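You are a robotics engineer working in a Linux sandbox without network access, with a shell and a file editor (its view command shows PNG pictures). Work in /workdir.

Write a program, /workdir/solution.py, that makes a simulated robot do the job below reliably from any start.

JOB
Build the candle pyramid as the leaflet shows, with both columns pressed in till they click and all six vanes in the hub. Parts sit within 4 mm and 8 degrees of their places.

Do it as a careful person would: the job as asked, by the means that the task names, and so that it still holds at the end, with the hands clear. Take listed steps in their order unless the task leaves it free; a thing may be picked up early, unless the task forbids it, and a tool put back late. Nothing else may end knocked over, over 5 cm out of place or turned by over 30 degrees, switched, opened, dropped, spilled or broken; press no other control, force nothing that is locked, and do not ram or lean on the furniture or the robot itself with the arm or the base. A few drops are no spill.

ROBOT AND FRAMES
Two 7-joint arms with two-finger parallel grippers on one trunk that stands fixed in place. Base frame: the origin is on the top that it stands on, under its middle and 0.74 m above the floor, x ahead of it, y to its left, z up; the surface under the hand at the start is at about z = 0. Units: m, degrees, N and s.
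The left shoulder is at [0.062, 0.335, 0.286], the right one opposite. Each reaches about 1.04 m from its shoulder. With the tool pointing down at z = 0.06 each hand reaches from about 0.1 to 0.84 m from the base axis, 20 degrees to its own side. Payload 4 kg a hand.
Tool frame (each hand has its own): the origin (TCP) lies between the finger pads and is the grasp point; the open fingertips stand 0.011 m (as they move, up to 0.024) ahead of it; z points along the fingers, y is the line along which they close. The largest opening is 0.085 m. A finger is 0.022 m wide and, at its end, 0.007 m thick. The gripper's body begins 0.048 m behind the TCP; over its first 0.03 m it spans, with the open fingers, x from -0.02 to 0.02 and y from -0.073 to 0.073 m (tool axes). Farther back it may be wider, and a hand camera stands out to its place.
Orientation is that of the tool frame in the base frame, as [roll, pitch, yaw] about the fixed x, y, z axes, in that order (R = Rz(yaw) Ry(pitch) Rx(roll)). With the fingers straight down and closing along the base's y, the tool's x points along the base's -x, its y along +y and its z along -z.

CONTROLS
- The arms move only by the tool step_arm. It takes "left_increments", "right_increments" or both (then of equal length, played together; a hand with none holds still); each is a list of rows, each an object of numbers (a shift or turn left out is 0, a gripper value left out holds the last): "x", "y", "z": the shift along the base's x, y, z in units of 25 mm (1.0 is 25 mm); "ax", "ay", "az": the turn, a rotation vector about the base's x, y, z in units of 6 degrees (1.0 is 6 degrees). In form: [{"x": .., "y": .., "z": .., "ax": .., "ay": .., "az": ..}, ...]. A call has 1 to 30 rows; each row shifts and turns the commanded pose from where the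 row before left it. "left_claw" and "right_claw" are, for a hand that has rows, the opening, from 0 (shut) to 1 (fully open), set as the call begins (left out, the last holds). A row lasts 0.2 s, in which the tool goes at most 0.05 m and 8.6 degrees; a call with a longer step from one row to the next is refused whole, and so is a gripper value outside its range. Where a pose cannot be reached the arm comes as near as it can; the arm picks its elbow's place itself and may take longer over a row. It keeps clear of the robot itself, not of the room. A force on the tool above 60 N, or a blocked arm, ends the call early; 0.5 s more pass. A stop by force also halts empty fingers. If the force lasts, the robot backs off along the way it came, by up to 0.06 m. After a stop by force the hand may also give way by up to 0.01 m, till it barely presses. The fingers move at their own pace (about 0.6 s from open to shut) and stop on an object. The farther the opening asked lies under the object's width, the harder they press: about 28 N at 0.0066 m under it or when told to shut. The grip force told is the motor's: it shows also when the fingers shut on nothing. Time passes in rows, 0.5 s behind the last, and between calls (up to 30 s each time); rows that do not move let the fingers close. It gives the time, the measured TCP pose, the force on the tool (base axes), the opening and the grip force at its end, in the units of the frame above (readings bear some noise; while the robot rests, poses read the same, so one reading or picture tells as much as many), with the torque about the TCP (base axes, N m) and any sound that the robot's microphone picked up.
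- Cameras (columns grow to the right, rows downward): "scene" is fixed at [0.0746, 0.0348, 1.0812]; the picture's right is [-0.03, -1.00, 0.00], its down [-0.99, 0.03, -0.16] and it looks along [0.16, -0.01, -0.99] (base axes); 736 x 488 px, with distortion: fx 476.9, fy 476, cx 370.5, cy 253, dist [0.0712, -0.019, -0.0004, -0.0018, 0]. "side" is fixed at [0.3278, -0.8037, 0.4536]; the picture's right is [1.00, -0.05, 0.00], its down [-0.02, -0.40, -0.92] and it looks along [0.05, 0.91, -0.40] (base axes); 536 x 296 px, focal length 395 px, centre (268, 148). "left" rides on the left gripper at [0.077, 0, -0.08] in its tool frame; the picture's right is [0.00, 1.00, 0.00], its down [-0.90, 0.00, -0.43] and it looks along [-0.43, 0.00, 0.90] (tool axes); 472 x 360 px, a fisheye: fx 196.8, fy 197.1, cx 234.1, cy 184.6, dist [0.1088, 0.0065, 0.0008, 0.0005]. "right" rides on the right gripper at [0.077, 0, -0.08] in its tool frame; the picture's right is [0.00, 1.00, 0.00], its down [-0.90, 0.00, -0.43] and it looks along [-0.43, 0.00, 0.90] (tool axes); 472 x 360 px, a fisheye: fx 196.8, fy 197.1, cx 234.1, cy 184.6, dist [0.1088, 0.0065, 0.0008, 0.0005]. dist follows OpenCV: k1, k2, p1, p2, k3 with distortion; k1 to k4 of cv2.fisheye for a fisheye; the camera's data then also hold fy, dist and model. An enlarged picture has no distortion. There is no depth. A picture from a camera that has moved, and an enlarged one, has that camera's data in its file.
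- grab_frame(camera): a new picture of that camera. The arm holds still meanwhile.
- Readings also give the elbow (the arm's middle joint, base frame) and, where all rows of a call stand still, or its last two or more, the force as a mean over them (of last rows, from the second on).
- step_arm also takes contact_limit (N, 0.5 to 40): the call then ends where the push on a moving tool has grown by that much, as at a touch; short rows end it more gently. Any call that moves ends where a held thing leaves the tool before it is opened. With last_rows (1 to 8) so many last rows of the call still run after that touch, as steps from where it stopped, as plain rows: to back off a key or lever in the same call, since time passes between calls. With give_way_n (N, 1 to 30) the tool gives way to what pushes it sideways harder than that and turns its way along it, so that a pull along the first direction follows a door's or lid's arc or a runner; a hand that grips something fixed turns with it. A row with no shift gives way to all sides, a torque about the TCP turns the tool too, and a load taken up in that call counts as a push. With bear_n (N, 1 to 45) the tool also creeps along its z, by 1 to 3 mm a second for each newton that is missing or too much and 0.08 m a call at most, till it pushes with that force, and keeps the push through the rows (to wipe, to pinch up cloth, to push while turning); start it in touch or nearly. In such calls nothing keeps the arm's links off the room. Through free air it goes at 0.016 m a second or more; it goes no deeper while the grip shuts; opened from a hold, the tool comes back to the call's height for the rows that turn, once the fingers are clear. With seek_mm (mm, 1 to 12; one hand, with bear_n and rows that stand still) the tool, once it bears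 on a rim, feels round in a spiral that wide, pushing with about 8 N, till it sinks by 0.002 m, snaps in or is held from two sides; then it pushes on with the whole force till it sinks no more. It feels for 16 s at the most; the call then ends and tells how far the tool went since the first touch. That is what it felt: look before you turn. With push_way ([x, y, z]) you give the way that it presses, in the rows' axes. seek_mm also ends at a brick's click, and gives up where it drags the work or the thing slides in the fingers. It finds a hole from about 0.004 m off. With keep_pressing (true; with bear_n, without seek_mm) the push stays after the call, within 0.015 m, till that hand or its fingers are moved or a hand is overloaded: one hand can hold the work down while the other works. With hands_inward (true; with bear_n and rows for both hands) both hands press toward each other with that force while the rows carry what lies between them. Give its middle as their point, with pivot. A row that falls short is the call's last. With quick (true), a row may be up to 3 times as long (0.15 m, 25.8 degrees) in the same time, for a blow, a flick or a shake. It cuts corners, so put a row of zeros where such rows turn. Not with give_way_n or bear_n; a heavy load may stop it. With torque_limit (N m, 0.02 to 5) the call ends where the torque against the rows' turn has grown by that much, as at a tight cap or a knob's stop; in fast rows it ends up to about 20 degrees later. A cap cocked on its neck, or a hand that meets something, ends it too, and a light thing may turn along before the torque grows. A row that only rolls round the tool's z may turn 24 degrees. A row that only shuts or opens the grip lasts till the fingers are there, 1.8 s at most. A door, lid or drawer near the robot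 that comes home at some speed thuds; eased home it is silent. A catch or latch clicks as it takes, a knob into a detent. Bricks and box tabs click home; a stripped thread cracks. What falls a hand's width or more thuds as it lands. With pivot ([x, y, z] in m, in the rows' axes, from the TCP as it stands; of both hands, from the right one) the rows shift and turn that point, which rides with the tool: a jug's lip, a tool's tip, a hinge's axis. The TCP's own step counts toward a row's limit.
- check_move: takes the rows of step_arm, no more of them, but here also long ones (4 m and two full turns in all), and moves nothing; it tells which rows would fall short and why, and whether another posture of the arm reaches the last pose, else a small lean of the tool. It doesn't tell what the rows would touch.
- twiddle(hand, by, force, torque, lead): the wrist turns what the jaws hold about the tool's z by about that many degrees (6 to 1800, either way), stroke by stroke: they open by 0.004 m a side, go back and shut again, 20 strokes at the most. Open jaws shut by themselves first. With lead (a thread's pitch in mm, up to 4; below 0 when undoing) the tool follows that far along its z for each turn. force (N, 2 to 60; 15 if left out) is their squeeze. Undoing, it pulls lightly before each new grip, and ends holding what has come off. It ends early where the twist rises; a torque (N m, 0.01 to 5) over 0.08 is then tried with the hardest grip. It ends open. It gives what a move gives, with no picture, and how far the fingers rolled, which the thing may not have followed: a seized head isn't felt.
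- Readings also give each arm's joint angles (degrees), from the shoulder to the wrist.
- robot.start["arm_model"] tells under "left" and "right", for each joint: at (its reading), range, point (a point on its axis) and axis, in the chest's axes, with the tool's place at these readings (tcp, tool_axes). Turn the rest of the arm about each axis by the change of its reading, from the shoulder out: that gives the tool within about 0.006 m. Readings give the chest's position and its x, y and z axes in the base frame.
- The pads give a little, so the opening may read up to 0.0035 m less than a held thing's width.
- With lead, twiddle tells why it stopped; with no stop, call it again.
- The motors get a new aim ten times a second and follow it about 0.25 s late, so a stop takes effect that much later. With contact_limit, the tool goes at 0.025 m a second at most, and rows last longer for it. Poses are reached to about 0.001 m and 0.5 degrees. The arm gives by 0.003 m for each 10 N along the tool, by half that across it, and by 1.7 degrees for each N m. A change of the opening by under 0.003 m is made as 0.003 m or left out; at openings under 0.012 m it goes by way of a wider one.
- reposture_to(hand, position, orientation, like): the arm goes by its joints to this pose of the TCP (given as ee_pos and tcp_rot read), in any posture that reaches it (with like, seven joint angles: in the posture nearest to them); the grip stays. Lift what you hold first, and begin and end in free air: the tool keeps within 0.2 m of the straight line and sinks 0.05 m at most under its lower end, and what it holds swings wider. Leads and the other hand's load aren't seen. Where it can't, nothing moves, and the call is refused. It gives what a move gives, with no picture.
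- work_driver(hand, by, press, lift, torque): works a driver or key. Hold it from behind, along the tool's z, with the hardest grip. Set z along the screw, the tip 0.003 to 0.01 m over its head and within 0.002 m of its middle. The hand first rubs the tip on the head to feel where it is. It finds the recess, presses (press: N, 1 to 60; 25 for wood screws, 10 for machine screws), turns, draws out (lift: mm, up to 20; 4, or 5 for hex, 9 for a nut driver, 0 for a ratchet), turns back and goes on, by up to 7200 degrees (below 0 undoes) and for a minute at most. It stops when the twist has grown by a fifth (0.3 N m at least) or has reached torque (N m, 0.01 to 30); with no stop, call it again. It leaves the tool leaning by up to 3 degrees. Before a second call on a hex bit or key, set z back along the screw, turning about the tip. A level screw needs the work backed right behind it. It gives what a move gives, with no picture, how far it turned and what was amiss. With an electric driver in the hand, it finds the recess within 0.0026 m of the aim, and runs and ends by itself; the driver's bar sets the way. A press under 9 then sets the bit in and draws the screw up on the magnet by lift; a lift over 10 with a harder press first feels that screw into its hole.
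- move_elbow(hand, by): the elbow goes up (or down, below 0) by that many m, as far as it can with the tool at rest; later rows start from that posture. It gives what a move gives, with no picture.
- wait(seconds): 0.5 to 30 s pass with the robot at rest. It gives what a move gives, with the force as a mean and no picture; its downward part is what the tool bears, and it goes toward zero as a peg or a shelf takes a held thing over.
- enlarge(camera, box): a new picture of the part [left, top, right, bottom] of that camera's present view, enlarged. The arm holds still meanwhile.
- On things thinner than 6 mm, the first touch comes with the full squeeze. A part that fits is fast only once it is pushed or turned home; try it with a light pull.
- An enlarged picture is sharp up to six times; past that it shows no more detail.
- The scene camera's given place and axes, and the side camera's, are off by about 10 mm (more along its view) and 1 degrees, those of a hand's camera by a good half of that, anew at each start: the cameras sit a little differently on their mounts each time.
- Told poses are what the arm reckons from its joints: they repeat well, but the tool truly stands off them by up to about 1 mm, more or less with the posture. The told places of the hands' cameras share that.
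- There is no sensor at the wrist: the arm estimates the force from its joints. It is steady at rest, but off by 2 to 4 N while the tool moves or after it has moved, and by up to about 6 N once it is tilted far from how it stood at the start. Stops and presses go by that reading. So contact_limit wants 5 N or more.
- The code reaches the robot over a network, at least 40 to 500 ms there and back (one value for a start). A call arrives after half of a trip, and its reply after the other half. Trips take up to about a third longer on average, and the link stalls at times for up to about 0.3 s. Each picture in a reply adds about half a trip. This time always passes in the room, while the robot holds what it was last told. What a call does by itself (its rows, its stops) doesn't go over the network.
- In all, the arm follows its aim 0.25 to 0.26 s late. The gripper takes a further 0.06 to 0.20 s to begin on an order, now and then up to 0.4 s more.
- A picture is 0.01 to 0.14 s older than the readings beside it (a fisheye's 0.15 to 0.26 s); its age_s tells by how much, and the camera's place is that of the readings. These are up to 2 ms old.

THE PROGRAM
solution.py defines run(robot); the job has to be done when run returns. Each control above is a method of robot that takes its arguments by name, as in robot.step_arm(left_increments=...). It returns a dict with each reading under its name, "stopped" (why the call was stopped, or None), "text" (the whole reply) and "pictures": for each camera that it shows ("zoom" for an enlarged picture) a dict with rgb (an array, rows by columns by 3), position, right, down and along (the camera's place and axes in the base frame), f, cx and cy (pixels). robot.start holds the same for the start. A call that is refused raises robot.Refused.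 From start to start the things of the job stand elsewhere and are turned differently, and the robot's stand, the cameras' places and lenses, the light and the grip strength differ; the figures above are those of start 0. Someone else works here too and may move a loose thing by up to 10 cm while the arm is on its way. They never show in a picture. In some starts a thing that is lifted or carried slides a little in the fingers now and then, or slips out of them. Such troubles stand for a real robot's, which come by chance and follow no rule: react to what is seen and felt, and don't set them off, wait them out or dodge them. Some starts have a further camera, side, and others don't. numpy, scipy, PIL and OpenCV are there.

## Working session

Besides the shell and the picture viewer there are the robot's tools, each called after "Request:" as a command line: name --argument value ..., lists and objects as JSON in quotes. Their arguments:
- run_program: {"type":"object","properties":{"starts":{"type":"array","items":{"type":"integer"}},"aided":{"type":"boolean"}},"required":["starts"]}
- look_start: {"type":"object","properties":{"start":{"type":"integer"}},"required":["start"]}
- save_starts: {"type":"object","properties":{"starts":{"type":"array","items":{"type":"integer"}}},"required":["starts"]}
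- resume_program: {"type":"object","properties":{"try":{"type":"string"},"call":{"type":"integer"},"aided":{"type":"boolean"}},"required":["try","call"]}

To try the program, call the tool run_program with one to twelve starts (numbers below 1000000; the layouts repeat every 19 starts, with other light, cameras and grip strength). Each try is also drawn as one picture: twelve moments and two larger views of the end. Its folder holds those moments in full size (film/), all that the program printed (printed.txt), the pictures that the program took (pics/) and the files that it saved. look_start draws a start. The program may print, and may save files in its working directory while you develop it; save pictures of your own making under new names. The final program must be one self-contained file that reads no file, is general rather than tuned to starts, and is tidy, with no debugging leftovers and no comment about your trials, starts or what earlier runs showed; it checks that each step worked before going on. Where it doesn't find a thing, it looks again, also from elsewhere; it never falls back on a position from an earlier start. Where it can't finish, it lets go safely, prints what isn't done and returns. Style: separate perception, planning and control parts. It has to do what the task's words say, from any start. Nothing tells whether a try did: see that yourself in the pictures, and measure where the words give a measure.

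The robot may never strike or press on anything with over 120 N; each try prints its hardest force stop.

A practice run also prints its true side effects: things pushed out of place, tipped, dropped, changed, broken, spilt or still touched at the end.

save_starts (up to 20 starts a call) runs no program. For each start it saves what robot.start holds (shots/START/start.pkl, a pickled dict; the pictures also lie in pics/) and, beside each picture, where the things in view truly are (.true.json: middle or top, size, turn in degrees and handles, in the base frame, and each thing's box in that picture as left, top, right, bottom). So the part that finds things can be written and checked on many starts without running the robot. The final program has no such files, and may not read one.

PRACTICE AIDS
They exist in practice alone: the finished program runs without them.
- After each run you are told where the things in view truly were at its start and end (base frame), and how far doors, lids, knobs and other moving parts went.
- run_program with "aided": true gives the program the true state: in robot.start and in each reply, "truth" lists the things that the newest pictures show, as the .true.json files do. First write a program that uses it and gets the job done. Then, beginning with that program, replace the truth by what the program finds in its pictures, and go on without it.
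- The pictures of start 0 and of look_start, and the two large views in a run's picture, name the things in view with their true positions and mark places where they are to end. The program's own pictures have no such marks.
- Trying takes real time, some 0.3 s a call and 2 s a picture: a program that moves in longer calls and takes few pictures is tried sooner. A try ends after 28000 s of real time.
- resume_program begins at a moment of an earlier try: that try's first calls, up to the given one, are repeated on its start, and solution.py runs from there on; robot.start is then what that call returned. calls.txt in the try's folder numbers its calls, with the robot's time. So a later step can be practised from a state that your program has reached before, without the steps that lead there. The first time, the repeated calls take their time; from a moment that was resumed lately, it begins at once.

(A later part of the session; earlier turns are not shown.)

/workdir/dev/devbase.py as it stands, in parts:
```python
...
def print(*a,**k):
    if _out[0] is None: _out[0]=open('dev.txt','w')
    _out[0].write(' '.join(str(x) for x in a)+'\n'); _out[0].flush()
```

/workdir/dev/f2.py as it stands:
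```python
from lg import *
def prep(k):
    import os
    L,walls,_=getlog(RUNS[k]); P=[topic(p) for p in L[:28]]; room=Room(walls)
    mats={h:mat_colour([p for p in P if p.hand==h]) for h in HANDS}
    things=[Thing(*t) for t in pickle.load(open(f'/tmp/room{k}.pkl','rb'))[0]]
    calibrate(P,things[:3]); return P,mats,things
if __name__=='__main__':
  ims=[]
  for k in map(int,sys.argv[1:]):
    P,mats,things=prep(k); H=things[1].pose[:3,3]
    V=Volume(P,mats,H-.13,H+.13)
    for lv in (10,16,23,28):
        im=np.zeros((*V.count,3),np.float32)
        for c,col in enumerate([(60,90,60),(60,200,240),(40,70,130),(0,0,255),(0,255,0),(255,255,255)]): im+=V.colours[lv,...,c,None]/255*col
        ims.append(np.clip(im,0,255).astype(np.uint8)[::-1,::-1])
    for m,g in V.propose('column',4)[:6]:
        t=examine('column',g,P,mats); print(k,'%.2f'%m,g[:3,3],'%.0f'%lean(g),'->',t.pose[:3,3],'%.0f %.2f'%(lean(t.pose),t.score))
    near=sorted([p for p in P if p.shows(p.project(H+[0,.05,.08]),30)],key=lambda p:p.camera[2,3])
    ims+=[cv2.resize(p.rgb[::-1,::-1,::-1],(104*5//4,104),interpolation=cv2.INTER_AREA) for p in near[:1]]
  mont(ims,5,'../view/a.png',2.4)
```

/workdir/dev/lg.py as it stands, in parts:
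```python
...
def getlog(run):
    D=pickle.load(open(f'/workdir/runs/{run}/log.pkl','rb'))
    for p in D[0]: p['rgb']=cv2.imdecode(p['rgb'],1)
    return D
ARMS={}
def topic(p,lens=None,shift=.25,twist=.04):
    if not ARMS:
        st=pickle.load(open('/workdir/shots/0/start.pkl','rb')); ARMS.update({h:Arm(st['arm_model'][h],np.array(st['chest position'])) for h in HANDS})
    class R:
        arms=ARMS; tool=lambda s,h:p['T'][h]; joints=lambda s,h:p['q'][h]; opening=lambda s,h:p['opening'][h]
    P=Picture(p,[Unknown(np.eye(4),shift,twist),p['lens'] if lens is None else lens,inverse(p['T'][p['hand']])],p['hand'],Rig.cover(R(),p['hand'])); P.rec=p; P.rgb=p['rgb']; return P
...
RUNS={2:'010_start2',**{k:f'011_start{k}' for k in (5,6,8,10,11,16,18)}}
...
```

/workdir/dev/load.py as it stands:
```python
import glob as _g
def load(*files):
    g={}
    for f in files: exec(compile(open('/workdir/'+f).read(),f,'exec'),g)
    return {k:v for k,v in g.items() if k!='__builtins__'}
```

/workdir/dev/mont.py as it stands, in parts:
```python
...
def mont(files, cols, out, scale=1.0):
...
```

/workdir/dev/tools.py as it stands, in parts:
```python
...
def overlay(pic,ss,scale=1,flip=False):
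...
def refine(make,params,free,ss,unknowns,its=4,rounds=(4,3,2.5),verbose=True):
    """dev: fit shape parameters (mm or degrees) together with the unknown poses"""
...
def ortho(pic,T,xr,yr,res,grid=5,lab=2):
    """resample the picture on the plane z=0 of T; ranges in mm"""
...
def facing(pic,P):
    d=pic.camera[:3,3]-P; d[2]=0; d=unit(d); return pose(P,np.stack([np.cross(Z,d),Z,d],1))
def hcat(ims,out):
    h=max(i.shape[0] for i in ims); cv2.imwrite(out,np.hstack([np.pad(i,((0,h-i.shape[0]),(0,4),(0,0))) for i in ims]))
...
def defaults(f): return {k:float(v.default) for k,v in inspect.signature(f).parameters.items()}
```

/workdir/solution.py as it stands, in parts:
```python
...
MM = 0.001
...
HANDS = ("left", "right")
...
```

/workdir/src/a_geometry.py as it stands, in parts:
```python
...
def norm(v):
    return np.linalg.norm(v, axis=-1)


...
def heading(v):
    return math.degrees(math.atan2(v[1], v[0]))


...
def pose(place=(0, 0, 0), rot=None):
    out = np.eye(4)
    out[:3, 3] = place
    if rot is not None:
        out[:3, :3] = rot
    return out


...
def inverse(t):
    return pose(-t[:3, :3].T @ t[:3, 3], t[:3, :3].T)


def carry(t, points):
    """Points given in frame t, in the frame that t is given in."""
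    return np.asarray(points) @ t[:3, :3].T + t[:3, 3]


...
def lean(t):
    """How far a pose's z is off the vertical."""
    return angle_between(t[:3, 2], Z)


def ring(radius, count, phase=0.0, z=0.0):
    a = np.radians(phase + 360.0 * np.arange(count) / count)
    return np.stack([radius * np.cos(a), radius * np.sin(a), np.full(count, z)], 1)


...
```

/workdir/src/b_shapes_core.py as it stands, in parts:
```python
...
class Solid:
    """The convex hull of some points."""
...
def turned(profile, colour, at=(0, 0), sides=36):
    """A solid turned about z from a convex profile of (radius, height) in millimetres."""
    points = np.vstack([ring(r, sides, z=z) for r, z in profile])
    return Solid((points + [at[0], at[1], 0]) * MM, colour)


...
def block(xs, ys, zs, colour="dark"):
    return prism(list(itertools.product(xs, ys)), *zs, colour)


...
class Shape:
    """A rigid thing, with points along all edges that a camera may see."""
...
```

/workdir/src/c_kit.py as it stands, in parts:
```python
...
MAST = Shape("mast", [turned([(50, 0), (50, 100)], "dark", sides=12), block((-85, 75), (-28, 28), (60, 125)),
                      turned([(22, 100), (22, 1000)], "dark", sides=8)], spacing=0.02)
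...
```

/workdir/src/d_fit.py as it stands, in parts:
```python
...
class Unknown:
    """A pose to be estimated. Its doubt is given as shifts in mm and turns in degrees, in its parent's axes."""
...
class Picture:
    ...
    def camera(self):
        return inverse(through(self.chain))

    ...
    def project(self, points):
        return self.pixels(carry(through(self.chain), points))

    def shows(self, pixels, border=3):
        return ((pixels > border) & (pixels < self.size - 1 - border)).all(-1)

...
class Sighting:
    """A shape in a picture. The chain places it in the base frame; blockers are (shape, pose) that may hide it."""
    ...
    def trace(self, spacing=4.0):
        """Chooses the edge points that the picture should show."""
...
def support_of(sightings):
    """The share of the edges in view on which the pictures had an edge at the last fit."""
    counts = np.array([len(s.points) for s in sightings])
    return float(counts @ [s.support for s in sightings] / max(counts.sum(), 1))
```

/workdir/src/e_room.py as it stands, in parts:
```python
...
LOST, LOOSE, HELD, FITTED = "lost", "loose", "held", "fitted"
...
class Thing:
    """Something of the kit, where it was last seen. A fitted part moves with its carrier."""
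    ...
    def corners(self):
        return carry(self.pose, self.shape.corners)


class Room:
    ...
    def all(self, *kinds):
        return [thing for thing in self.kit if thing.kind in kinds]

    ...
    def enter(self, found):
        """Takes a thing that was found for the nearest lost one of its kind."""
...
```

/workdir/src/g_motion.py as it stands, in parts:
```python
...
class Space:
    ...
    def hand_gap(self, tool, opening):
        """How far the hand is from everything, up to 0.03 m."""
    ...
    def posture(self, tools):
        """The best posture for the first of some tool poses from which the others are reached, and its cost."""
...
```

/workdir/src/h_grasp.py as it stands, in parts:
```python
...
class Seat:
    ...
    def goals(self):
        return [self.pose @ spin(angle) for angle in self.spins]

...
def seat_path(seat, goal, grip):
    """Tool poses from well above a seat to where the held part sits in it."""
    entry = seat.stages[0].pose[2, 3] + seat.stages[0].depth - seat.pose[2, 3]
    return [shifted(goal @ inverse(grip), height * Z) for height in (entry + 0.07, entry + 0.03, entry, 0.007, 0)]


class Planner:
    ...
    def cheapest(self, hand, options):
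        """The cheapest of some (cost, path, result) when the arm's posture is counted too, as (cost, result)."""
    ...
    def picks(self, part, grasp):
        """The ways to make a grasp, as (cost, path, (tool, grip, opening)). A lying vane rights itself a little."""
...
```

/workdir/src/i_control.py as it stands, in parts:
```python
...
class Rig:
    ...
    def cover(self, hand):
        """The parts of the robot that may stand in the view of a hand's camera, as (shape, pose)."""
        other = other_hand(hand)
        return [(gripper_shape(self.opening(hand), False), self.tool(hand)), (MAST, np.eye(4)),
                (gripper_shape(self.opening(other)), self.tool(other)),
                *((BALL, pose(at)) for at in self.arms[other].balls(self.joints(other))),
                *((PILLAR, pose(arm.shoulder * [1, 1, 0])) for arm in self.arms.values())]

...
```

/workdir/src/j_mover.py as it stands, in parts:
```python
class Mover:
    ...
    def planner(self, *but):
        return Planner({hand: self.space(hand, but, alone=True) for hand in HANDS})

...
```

```bash
cd /workdir/dev && cat > p2.py <<'E'
from lg import *
k=5
things,cl,W=pickle.load(open(f'/tmp/room{k}.pkl','rb'))
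class R: start=pickle.load(open(f'/workdir/shots/{k}/start.pkl','rb'))
job=Job(R); room=job.room; room.walls=W; room.clutter=cl
for t in things: room.enter(Thing(*t))
for seats in job.steps:
    for s in seats:
        part=[x for x in room.all(*s.kinds) if x.state==LOOSE][0]
        if part.kind in sys.argv[1:]:
            pl=job.mover.planner(part); sp=pl.spaces['left']
            print(part.kind,'seat',carry(inverse(room.all('base')[0].pose),s.pose[:3,3]))
            for g in GRASPS[part.kind][:10]:
                gaps=np.array([[sp.hand_gap(t,g.release) for t in seat_path(s,goal,inverse(g.tool))] for goal in s.goals()])*1e3
                b=gaps.min(1).argmax(); ok=[h[0]+str(sum(pl.spaces[h].posture(seat_path(s,goal,inverse(g.tool))[::4])[0] is not None for goal,x in zip(s.goals(),gaps.min(1)) if x>.9)) for h in HANDS]
                print('   cost %.0f tilt %.0f'%(g.cost,180-lean(g.tool)),'free',(gaps.min(1)>.9).sum(),gaps[b].round(1),ok)
        part.pose=s.goals()[0]; part.state,part.carrier,s.part=FITTED,s.carrier,part
E
python3 p2.py tree toadstool | head -40; python3 p2.py vane | awk 'NR%11==1||NR%11==2||NR%11==3||NR%11==4||NR%11==5'; python3 p2.py knob | awk 'NR%9<4'
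```

```text
tree seat [0.022 0.012 0.026]
   cost 0 tilt 25 free 0 [0. 0. 0. 0. 0.] ['l0', 'r0']
   cost 8 tilt 35 free 0 [0. 0. 0. 0. 0.] ['l0', 'r0']
   cost 16 tilt 45 free 0 [0. 0. 0. 0. 0.] ['l0', 'r0']
   cost 24 tilt 55 free 0 [0. 0. 0. 0. 0.] ['l0', 'r0']
   cost 44 tilt 30 free 0 [0. 0. 0. 0. 0.] ['l0', 'r0']
   cost 8 tilt 25 free 0 [0. 0. 0. 0. 0.] ['l0', 'r0']
   cost 16 tilt 35 free 0 [0. 0. 0. 0. 0.] ['l0', 'r0']
   cost 24 tilt 45 free 0 [0. 0. 0. 0. 0.] ['l0', 'r0']
   cost 32 tilt 55 free 0 [0.1 0.1 0.  0.  0. ] ['l0', 'r0']
   cost 52 tilt 30 free 0 [0. 0. 0. 0. 0.] ['l0', 'r0']
tree seat [-0.022  0.013  0.026]
   cost 0 tilt 25 free 0 [0. 0. 0. 0. 0.] ['l0', 'r0']
   cost 8 tilt 35 free 0 [0. 0. 0. 0. 0.] ['l0', 'r0']
   cost 16 tilt 45 free 0 [4.5 3.  4.3 4.3 0.3] ['l0', 'r0']
   cost 24 tilt 55 free 0 [0. 0. 0. 0. 0.] ['l0', 'r0']
   cost 44 tilt 30 free 0 [0. 0. 0. 0. 0.] ['l0', 'r0']
   cost 8 tilt 25 free 0 [0. 0. 0. 0. 0.] ['l0', 'r0']
   cost 16 tilt 35 free 0 [0. 0. 0. 0. 0.] ['l0', 'r0']
   cost 24 tilt 45 free 0 [5.6 4.4 5.3 5.3 0.8] ['l0', 'r0']
   cost 32 tilt 55 free 0 [6.7 6.2 6.8 6.8 0.6] ['l0', 'r0']
   cost 52 tilt 30 free 0 [0. 0. 0. 0. 0.] ['l0', 'r0']
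toadstool seat [ 0.    -0.025  0.026]
   cost 0 tilt 25 free 3 [16.  12.6 14.9 14.9 10.8] ['l3', 'r3']
   cost 8 tilt 35 free 3 [16.1 12.2 16.1 16.1  9.6] ['l3', 'r2']
   cost 16 tilt 45 free 3 [16.4 12.4 15.8 15.8  8.8] ['l3', 'r1']
   cost 24 tilt 55 free 5 [12.4  8.4 12.3 12.3  8.3] ['l2', 'r1']
   cost 44 tilt 30 free 0 [0. 0. 0. 0. 0.] ['l0', 'r0']
   cost 13 tilt 25 free 3 [16.9 12.9 16.2 16.2 13.5] ['l3', 'r3']
   cost 21 tilt 35 free 3 [17.3 13.3 17.3 17.3 12.1] ['l3', 'r2']
   cost 29 tilt 45 free 5 [17.9 13.9 17.9 17.9 10.9] ['l5', 'r2']
   cost 37 tilt 55 free 5 [14.6 10.5 14.6 14.6 10. ] ['l2', 'r1']
   cost 57 tilt 30 free 0 [0. 0. 0. 0. 0.] ['l0', 'r0']
vane seat [0.016 0.009 0.2  ]
   cost 0 tilt 0 free 1 [30.  30.  14.1  8.6  1.6] ['l1', 'r1']
   cost 8 tilt 10 free 0 [30.  30.  12.2  6.7  0. ] ['l0', 'r0']
   cost 8 tilt 10 free 1 [30.  30.  14.3  8.9  2. ] ['l1', 'r0']
   cost 6 tilt 0 free 1 [30.  30.  15.1  9.6  2.6] ['l1', 'r1']
vane seat [0.    0.018 0.2  ]
   cost 0 tilt 0 free 1 [30.  30.   6.9  4.8  1.6] ['l1', 'r1']
   cost 8 tilt 10 free 0 [30.  30.   6.3  5.   0. ] ['l0', 'r0']
   cost 8 tilt 10 free 1 [30.  30.   8.2  4.7  2. ] ['l1', 'r1']
   cost 6 tilt 0 free 1 [30.  30.   7.6  4.9  2.6] ['l1', 'r1']
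vane seat [-0.016  0.009  0.2  ]
   cost 0 tilt 0 free 1 [30.  30.   6.9  4.8  1.6] ['l1', 'r1']
   cost 8 tilt 10 free 0 [30.  30.   6.3  5.   0. ] ['l0', 'r0']
   cost 8 tilt 10 free 1 [30.  30.   8.2  4.7  2. ] ['l1', 'r1']
   cost 6 tilt 0 free 1 [30.  30.   7.6  4.9  2.6] ['l1', 'r1']
vane seat [-0.016 -0.009  0.2  ]
   cost 0 tilt 0 free 1 [30.  30.   6.9  4.8  1.6] ['l1', 'r1']
   cost 8 tilt 10 free 0 [30.  30.   6.3  5.   0. ] ['l0', 'r0']
   cost 8 tilt 10 free 1 [30.  30.   8.2  4.7  2. ] ['l1', 'r1']
   cost 6 tilt 0 free 1 [30.  30.   7.6  4.9  2.6] ['l1', 'r1']
vane seat [ 0.    -0.018  0.2  ]
   cost 0 tilt 0 free 1 [30.  30.   6.9  4.8  1.6] ['l1', 'r1']
   cost 8 tilt 10 free 0 [30.  30.   6.3  5.   0. ] ['l0', 'r0']
   cost 8 tilt 10 free 1 [30.  30.   8.2  4.7  2. ] ['l1', 'r1']
   cost 6 tilt 0 free 1 [30.  30.   7.6  4.9  2.6] ['l1', 'r1']
vane seat [ 0.016 -0.009  0.2  ]
   cost 0 tilt 0 free 1 [30.  30.   6.9  4.8  1.6] ['l1', 'r1']
   cost 8 tilt 10 free 0 [30.  30.   6.3  5.   0. ] ['l0', 'r0']
   cost 8 tilt 10 free 1 [30.  30.   8.2  4.7  2. ] ['l1', 'r0']
   cost 6 tilt 0 free 1 [30.  30.   7.6  4.9  2.6] ['l1', 'r1']
knob seat [ 0.064 -0.     0.153]
   cost 0 tilt 0 free 24 [30.  30.  10.9 10.1  3.7] ['l24', 'r24']
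   cost 12 tilt 15 free 12 [30.  30.  10.8  8.3  2.2] ['l8', 'r3']
   cost 34 tilt 30 free 10 [30.  30.  10.8  7.9  2.2] ['l6', 'r1']
knob seat [-0.064 -0.     0.153]
   cost 0 tilt 0 free 24 [30.  30.  10.9 10.1  3.6] ['l24', 'r24']
   cost 12 tilt 15 free 13 [30.  30.  10.7  8.2  2.2] ['l13', 'r13']
   cost 34 tilt 30 free 10 [30.  30.  10.7  7.9  2.2] ['l10', 'r9']
```

```bash
cd /workdir/dev && cat > p3.py <<'E'
from lg import *
for k in map(int,sys.argv[2:]):
    things,cl,W=pickle.load(open(f'/tmp/room{k}.pkl','rb'))
    class R: start=pickle.load(open(f'/workdir/shots/{k}/start.pkl','rb'))
    job=Job(R); room=job.room; room.walls=W; room.clutter=cl
    for t in things: room.enter(Thing(*t))
    for part in room.all(sys.argv[1]):
        pl=job.mover.planner(part); up=part.pose[2,:3]
        s='%d %s roll %.0f pitch %.0f yaw %.0f low %.1f: '%(k,part.middle,math.degrees(math.atan2(up[1],up[2])),-math.degrees(math.asin(up[0])),heading(part.pose[:3,0]),part.corners[:,2].min()*1e3)
        for g in GRASPS[part.kind]:
            o=pl.picks(part,g)
            s+='-' if not o else ''.join(h[0] if pl.cheapest(h,o)[0]<1e9 else '.' for h in HANDS)
            s+=' '
        print(s)
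E
python3 p3.py vane 2 8 10 16; python3 p3.py knob 2 6 8 11 16
```

```text
2 [0.384 0.31  0.008] roll -37 pitch 9 yaw 174 low 0.5: lr lr .r lr lr .r lr lr .r lr .r lr lr .r lr lr .r lr 
2 [0.412 0.203 0.021] roll -0 pitch 5 yaw 90 low 10.2: lr lr lr lr lr lr lr lr lr lr lr lr lr lr lr lr lr lr 
2 [0.214 0.23  0.007] roll -37 pitch 9 yaw 153 low 0.0: .r lr .r .r lr .r .r lr .r .r .r lr .r .r lr .r .r lr 
2 [ 0.08  -0.117  0.007] roll -37 pitch 8 yaw -165 low -0.0: - .. - - .. - - .. - - - - - - - - - - 
2 [0.393 0.047 0.006] roll -29 pitch 10 yaw 163 low -0.4: lr lr lr lr lr lr lr lr lr lr lr lr lr lr lr lr lr lr 
2 [ 0.458 -0.12   0.007] roll -37 pitch 9 yaw -100 low -0.1: .r lr .r .r lr .r .r lr .r .r .r lr .r .r lr .r .r lr 
8 [0.379 0.199 0.007] roll -29 pitch 10 yaw -170 low -0.4: lr lr lr lr lr lr lr lr lr lr lr lr lr lr lr lr lr lr 
8 [0.254 0.437 0.007] roll -29 pitch 11 yaw 69 low -0.4: .. .. - .. .. - .. .. - .. - .. .. - .. .. - .. 
8 [0.495 0.402 0.006] roll -29 pitch 10 yaw -92 low -0.5: l. l. .. l. l. .. l. l. .. - - l. - - l. - - l. 
8 [0.197 0.22  0.007] roll -29 pitch 10 yaw -161 low -0.0: lr lr lr lr lr lr lr lr lr lr lr lr lr lr lr lr lr lr 
8 [0.424 0.389 0.007] roll -37 pitch 8 yaw -98 low -0.2: l. l. l. l. l. l. l. l. l. l. l. l. l. l. l. l. l. l. 
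8 [0.039 0.114 0.007] roll -37 pitch 8 yaw -134 low 0.0: - lr - - lr - - lr - - - - - - - - - - 
10 [0.475 0.342 0.006] roll -29 pitch 10 yaw -168 low -0.6: lr - lr lr - lr lr - lr lr lr l. lr lr l. lr lr l. 
10 [0.483 0.227 0.007] roll -37 pitch 8 yaw 91 low -0.7: lr lr - lr lr .r lr lr .r lr - lr lr .r lr lr .r lr 
10 [0.127 0.033 0.007] roll -37 pitch 9 yaw 156 low -0.2: - - - - - - - - - - - - - - - - - - 
10 [ 0.183 -0.079  0.007] roll -29 pitch 10 yaw -98 low 0.1: lr lr lr lr lr lr lr lr lr lr lr lr lr lr lr lr lr lr 
10 [0.105 0.215 0.007] roll -29 pitch 10 yaw 26 low -0.2: - - - - - - - - - - - - - - - - - - 
10 [0.37  0.329 0.011] roll -86 pitch -9 yaw -101 low -0.6: - - - - - - - - - - - - - - - - - - 
16 [0.428 0.102 0.007] roll -38 pitch 8 yaw -145 low -0.9: - - - - - - - - - - - - - - - - - - 
16 [0.199 0.105 0.007] roll -38 pitch 8 yaw -31 low -0.6: .r .r lr .r .r lr .r .r lr .r lr .r .r lr .r .r lr .r 
16 [0.224 0.269 0.007] roll -37 pitch 8 yaw 131 low -0.6: - - - - - - - - - - - - - - - - - - 
16 [0.369 0.342 0.006] roll -35 pitch 9 yaw 35 low -0.6: - .. - - .. - - .. - - - .. - - .. - - .. 
16 [0.106 0.047 0.007] roll -37 pitch 8 yaw -94 low -0.6: lr lr - lr lr - lr lr lr lr - lr lr - lr lr lr lr 
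16 [0.065 0.197 0.007] roll -37 pitch 8 yaw -157 low 0.0: lr lr - lr lr - lr lr - lr - lr lr - lr lr - lr 
2 [ 0.108 -0.274  0.008] roll 0 pitch 0 yaw 11 low -0.0: - - - - - - - - 
2 [ 0.583 -0.33   0.008] roll 0 pitch 0 yaw -3 low -0.0: .r .r .r - .r .r .r - 
6 [ 0.143 -0.222  0.008] roll -0 pitch 0 yaw -4 low -0.1: .. l. l. - .. l. l. - 
6 [ 0.057 -0.409  0.008] roll 0 pitch -0 yaw -13 low 0.0: - - - - - - - - 
8 [ 0.136 -0.34   0.008] roll 0 pitch 0 yaw 8 low -0.0: - - - - - - - - 
8 [ 0.165 -0.206  0.008] roll 0 pitch -0 yaw 6 low 0.0: l. l. l. - l. l. l. - 
11 [ 0.468 -0.259  0.008] roll -0 pitch -0 yaw -2 low -0.0: lr lr lr - lr lr lr - 
11 [ 0.077 -0.07   0.008] roll 0 pitch 0 yaw 12 low -0.1: - - - - - - - - 
16 [ 0.11  -0.253  0.008] roll 0 pitch -0 yaw -9 low -0.0: - - - - - - - - 
16 [ 0.148 -0.3    0.008] roll -0 pitch -0 yaw -3 low 0.0: - - - - - - - - 
```

```bash
cd /workdir/dev && cat > p4.py <<'E'
from f2 import *
ims=[]
for k in (8,11):
    P,mats,things=prep(k); L=getlog(RUNS[k])[0]; P.append(topic(L[28]))
    for c in (ARMS['right'].shoulder*[1,1,0],np.zeros(3)):
        C=[p for p in P if p.shows(p.project(c+[.03,0,0]),30)]
        C=sorted(C,key=lambda p:-norm((p.camera[:3,3]-c)[:2]))[:1]
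        for p in C:
            ims.append(ortho(p,facing(p,c),(-110,110),(-60,340),.6,10,4)); print(p.camera[:3,3]-c)
hcat(ims,'../view/a.png')
E
python3 p4.py
```

```text
[0.319 0.149 0.44 ]
[0.25  0.481 0.452]
[0.358 0.138 0.447]
[0.293 0.46  0.434]
```

View /workdir/view/a.png

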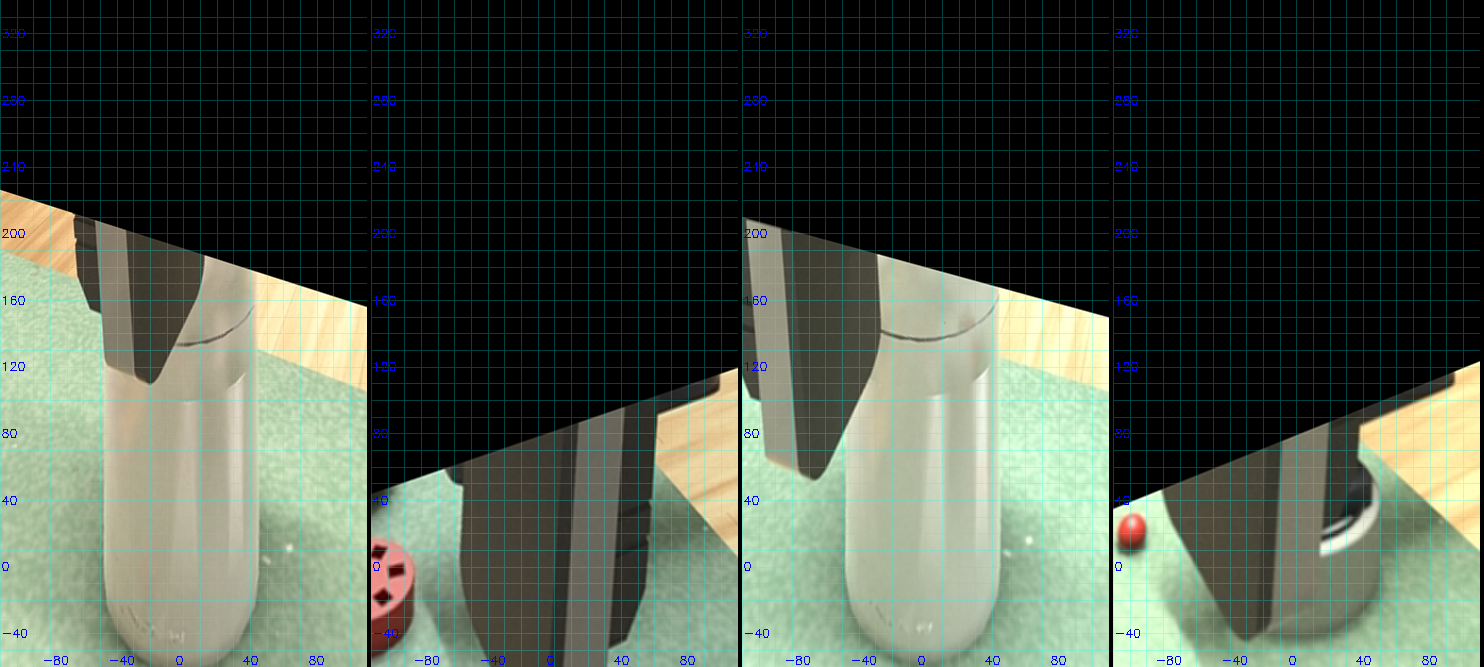

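```bash
cd /workdir/dev && cat > p5.py <<'E'
from f2 import *
ims=[]
for k in (8,11,5):
    P,mats,things=prep(k); L=getlog(RUNS[k])[0]; p=topic(L[28],lens=P[-1].chain[1] if P[-1].hand=='right' else [x for x in P if x.hand=='right'][0].chain[1])
    s=Sighting(p,Shape('m',MAST.solids,spacing=.004),[np.eye(4)]); s.blockers=[]; s.trace(); s.weights=np.ones(len(s.points))
    ims.append(overlay(p,[s],1.3,True))
ims.append(cv2.resize(cv2.imread('/workdir/shots/8/pics/000_side.png'),None,fx=1.1,fy=1.1) if os.path.exists('/workdir/shots/8/pics/000_side.png') else ims[0])
hcat(ims[:3],'../view/a.png')
E
python3 p5.py
```

```text
(no output)
```

View /workdir/view/a.png

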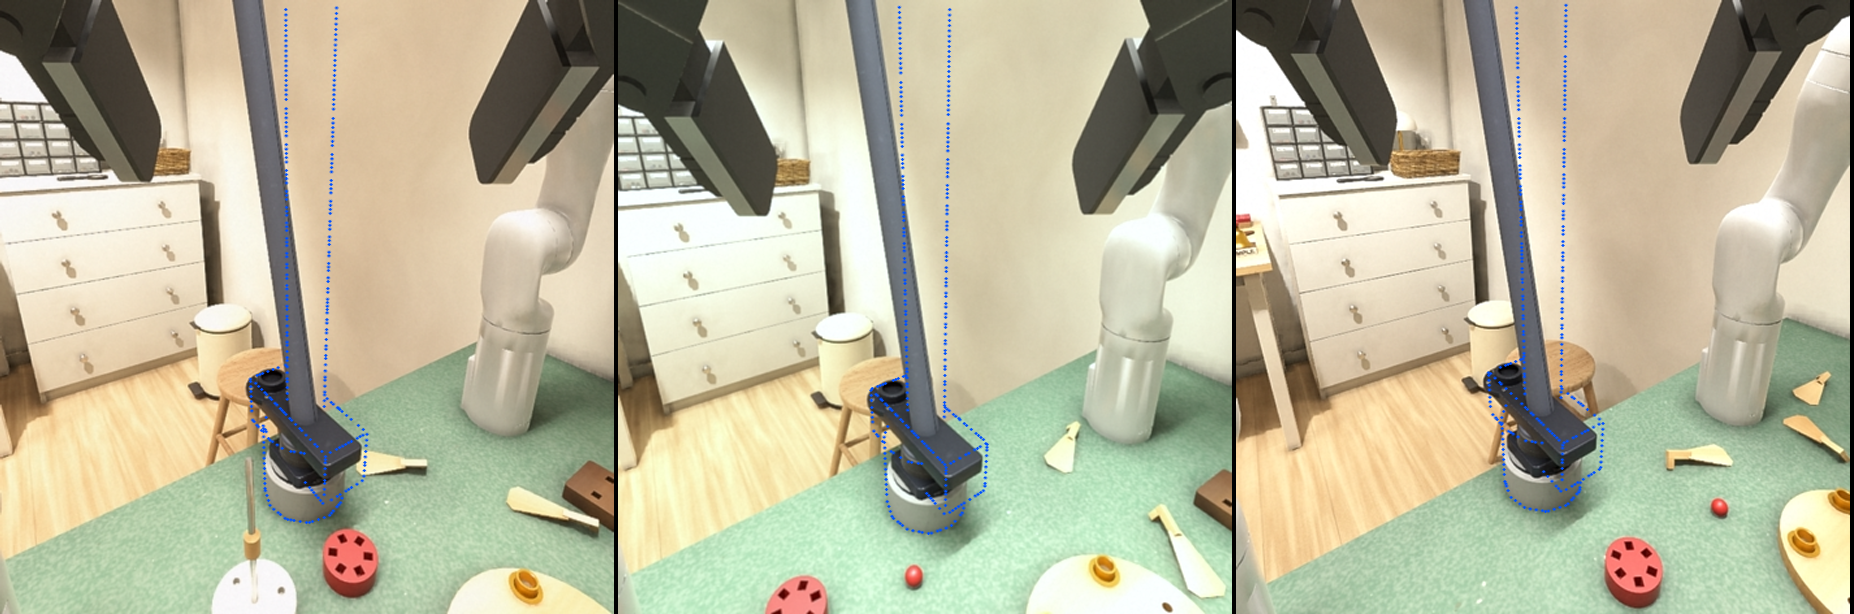

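```bash
cd /workdir/dev && cat > p6.py <<'E'
from f2 import *
def mast(fr=50,fh=50,x0=-85,x1=88,w=22,z0=112,z1=133,px=0,lean=11,pr=14):
    pole=Solid(np.vstack([ring(pr,12,z=z)+[px-(z-130)*math.tan(math.radians(lean)),0,0] for z in(130,700)])*MM,'dark')
    return Shape('mast',[turned([(fr,0),(fr,fh)],'dark'),block((x0,x1),(-w,w),(z0,z1)),pole],spacing=.002)
PP=[]
for k in (8,11,5):
    P,mats,things=prep(k); L=getlog(RUNS[k])[0]; p=topic(L[28],lens=[x for x in P if x.hand=='right'][0].chain[1].value)
    PP+=[p]+[q for q in P if q.shows(q.project(np.array([.07,0,.12])),20)][:3]
for p in PP: p.cover=p.cover[:1]
pr=defaults(mast); sh=mast(**pr); u=Unknown(np.eye(4),.01,.001); ss=[Sighting(p,sh,[u]) for p in PP]
for r in((14,10),(9,6),(5,4)): refine(mast,pr,list(pr),ss,[u],its=8,rounds=r)
print(len(PP)); mont([overlay(p,ss,1,True) for p in PP[:4]],4,'../view/a.png',.9)
E
python3 p6.py
```

```text
mast support 0.48 fr=49.81(0.06) fh=53.09(0.15) x0=-85.96(0.34) x1=83.16(0.17) w=24.72(0.08) z0=102.49(0.20) z1=126.94(0.20) px=-9.24(0.29) lean=13.91(0.07) pr=16.07(0.10)
mast support 0.52 fr=49.91(0.06) fh=53.28(0.17) x0=-85.04(0.35) x1=84.71(0.15) w=24.90(0.09) z0=103.90(0.17) z1=128.05(0.22) px=-9.28(0.29) lean=13.89(0.07) pr=16.02(0.10)
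mast support 0.55 fr=49.75(0.07) fh=53.10(0.19) x0=-84.69(0.35) x1=85.85(0.18) w=25.06(0.09) z0=104.35(0.18) z1=128.76(0.24) px=-9.31(0.31) lean=13.87(0.08) pr=16.00(0.10)
11
```

View /workdir/view/a.png

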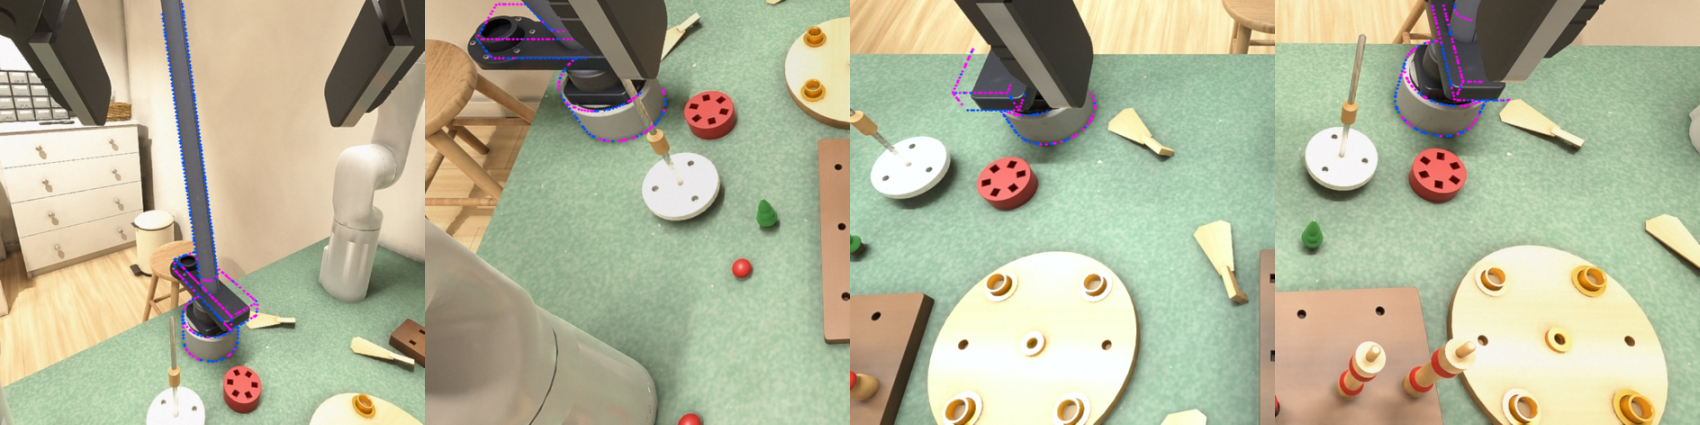

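```bash
cd /workdir/dev && cat >> p6.py <<'E'
def br(x0=-100,x1=75,w=20,z0=100,z1=120,y=0): return Shape('br',[block((x0,x1),(y-w,y+w),(z0,z1))],spacing=.002)
res=[]
for z1 in (100,112,124,136,148):
  for x1 in (65,80):
    pr=defaults(br); pr.update(z1=z1,z0=z1-20,x1=x1); ss=[Sighting(p,br(**pr),[u]) for p in PP]
    for r in((12,9),(5,4)): refine(br,pr,['x1','w','z0','z1','y'],ss,[u],its=6,rounds=r,verbose=False)
    res.append((support_of(ss),pr,ss))
res.sort(key=lambda r:-r[0])
for r in res[:3]: print('%.2f'%r[0],{k:round(v,1) for k,v in r[1].items()})
mont([overlay(p,res[0][2],1,True) for p in PP[:4]],4,'../view/a.png',.9)
E
python3 p6.py | tail -3
```

```text
0.70 {'x0': -100.0, 'x1': 72.5, 'w': 25.8, 'z0': 89.2, 'z1': 106.3, 'y': -0.5}
0.70 {'x0': -100.0, 'x1': 72.4, 'w': 25.8, 'z0': 89.1, 'z1': 106.3, 'y': -0.5}
0.64 {'x0': -100.0, 'x1': 66.7, 'w': 26.2, 'z0': 90.4, 'z1': 106.5, 'y': -0.8}
```

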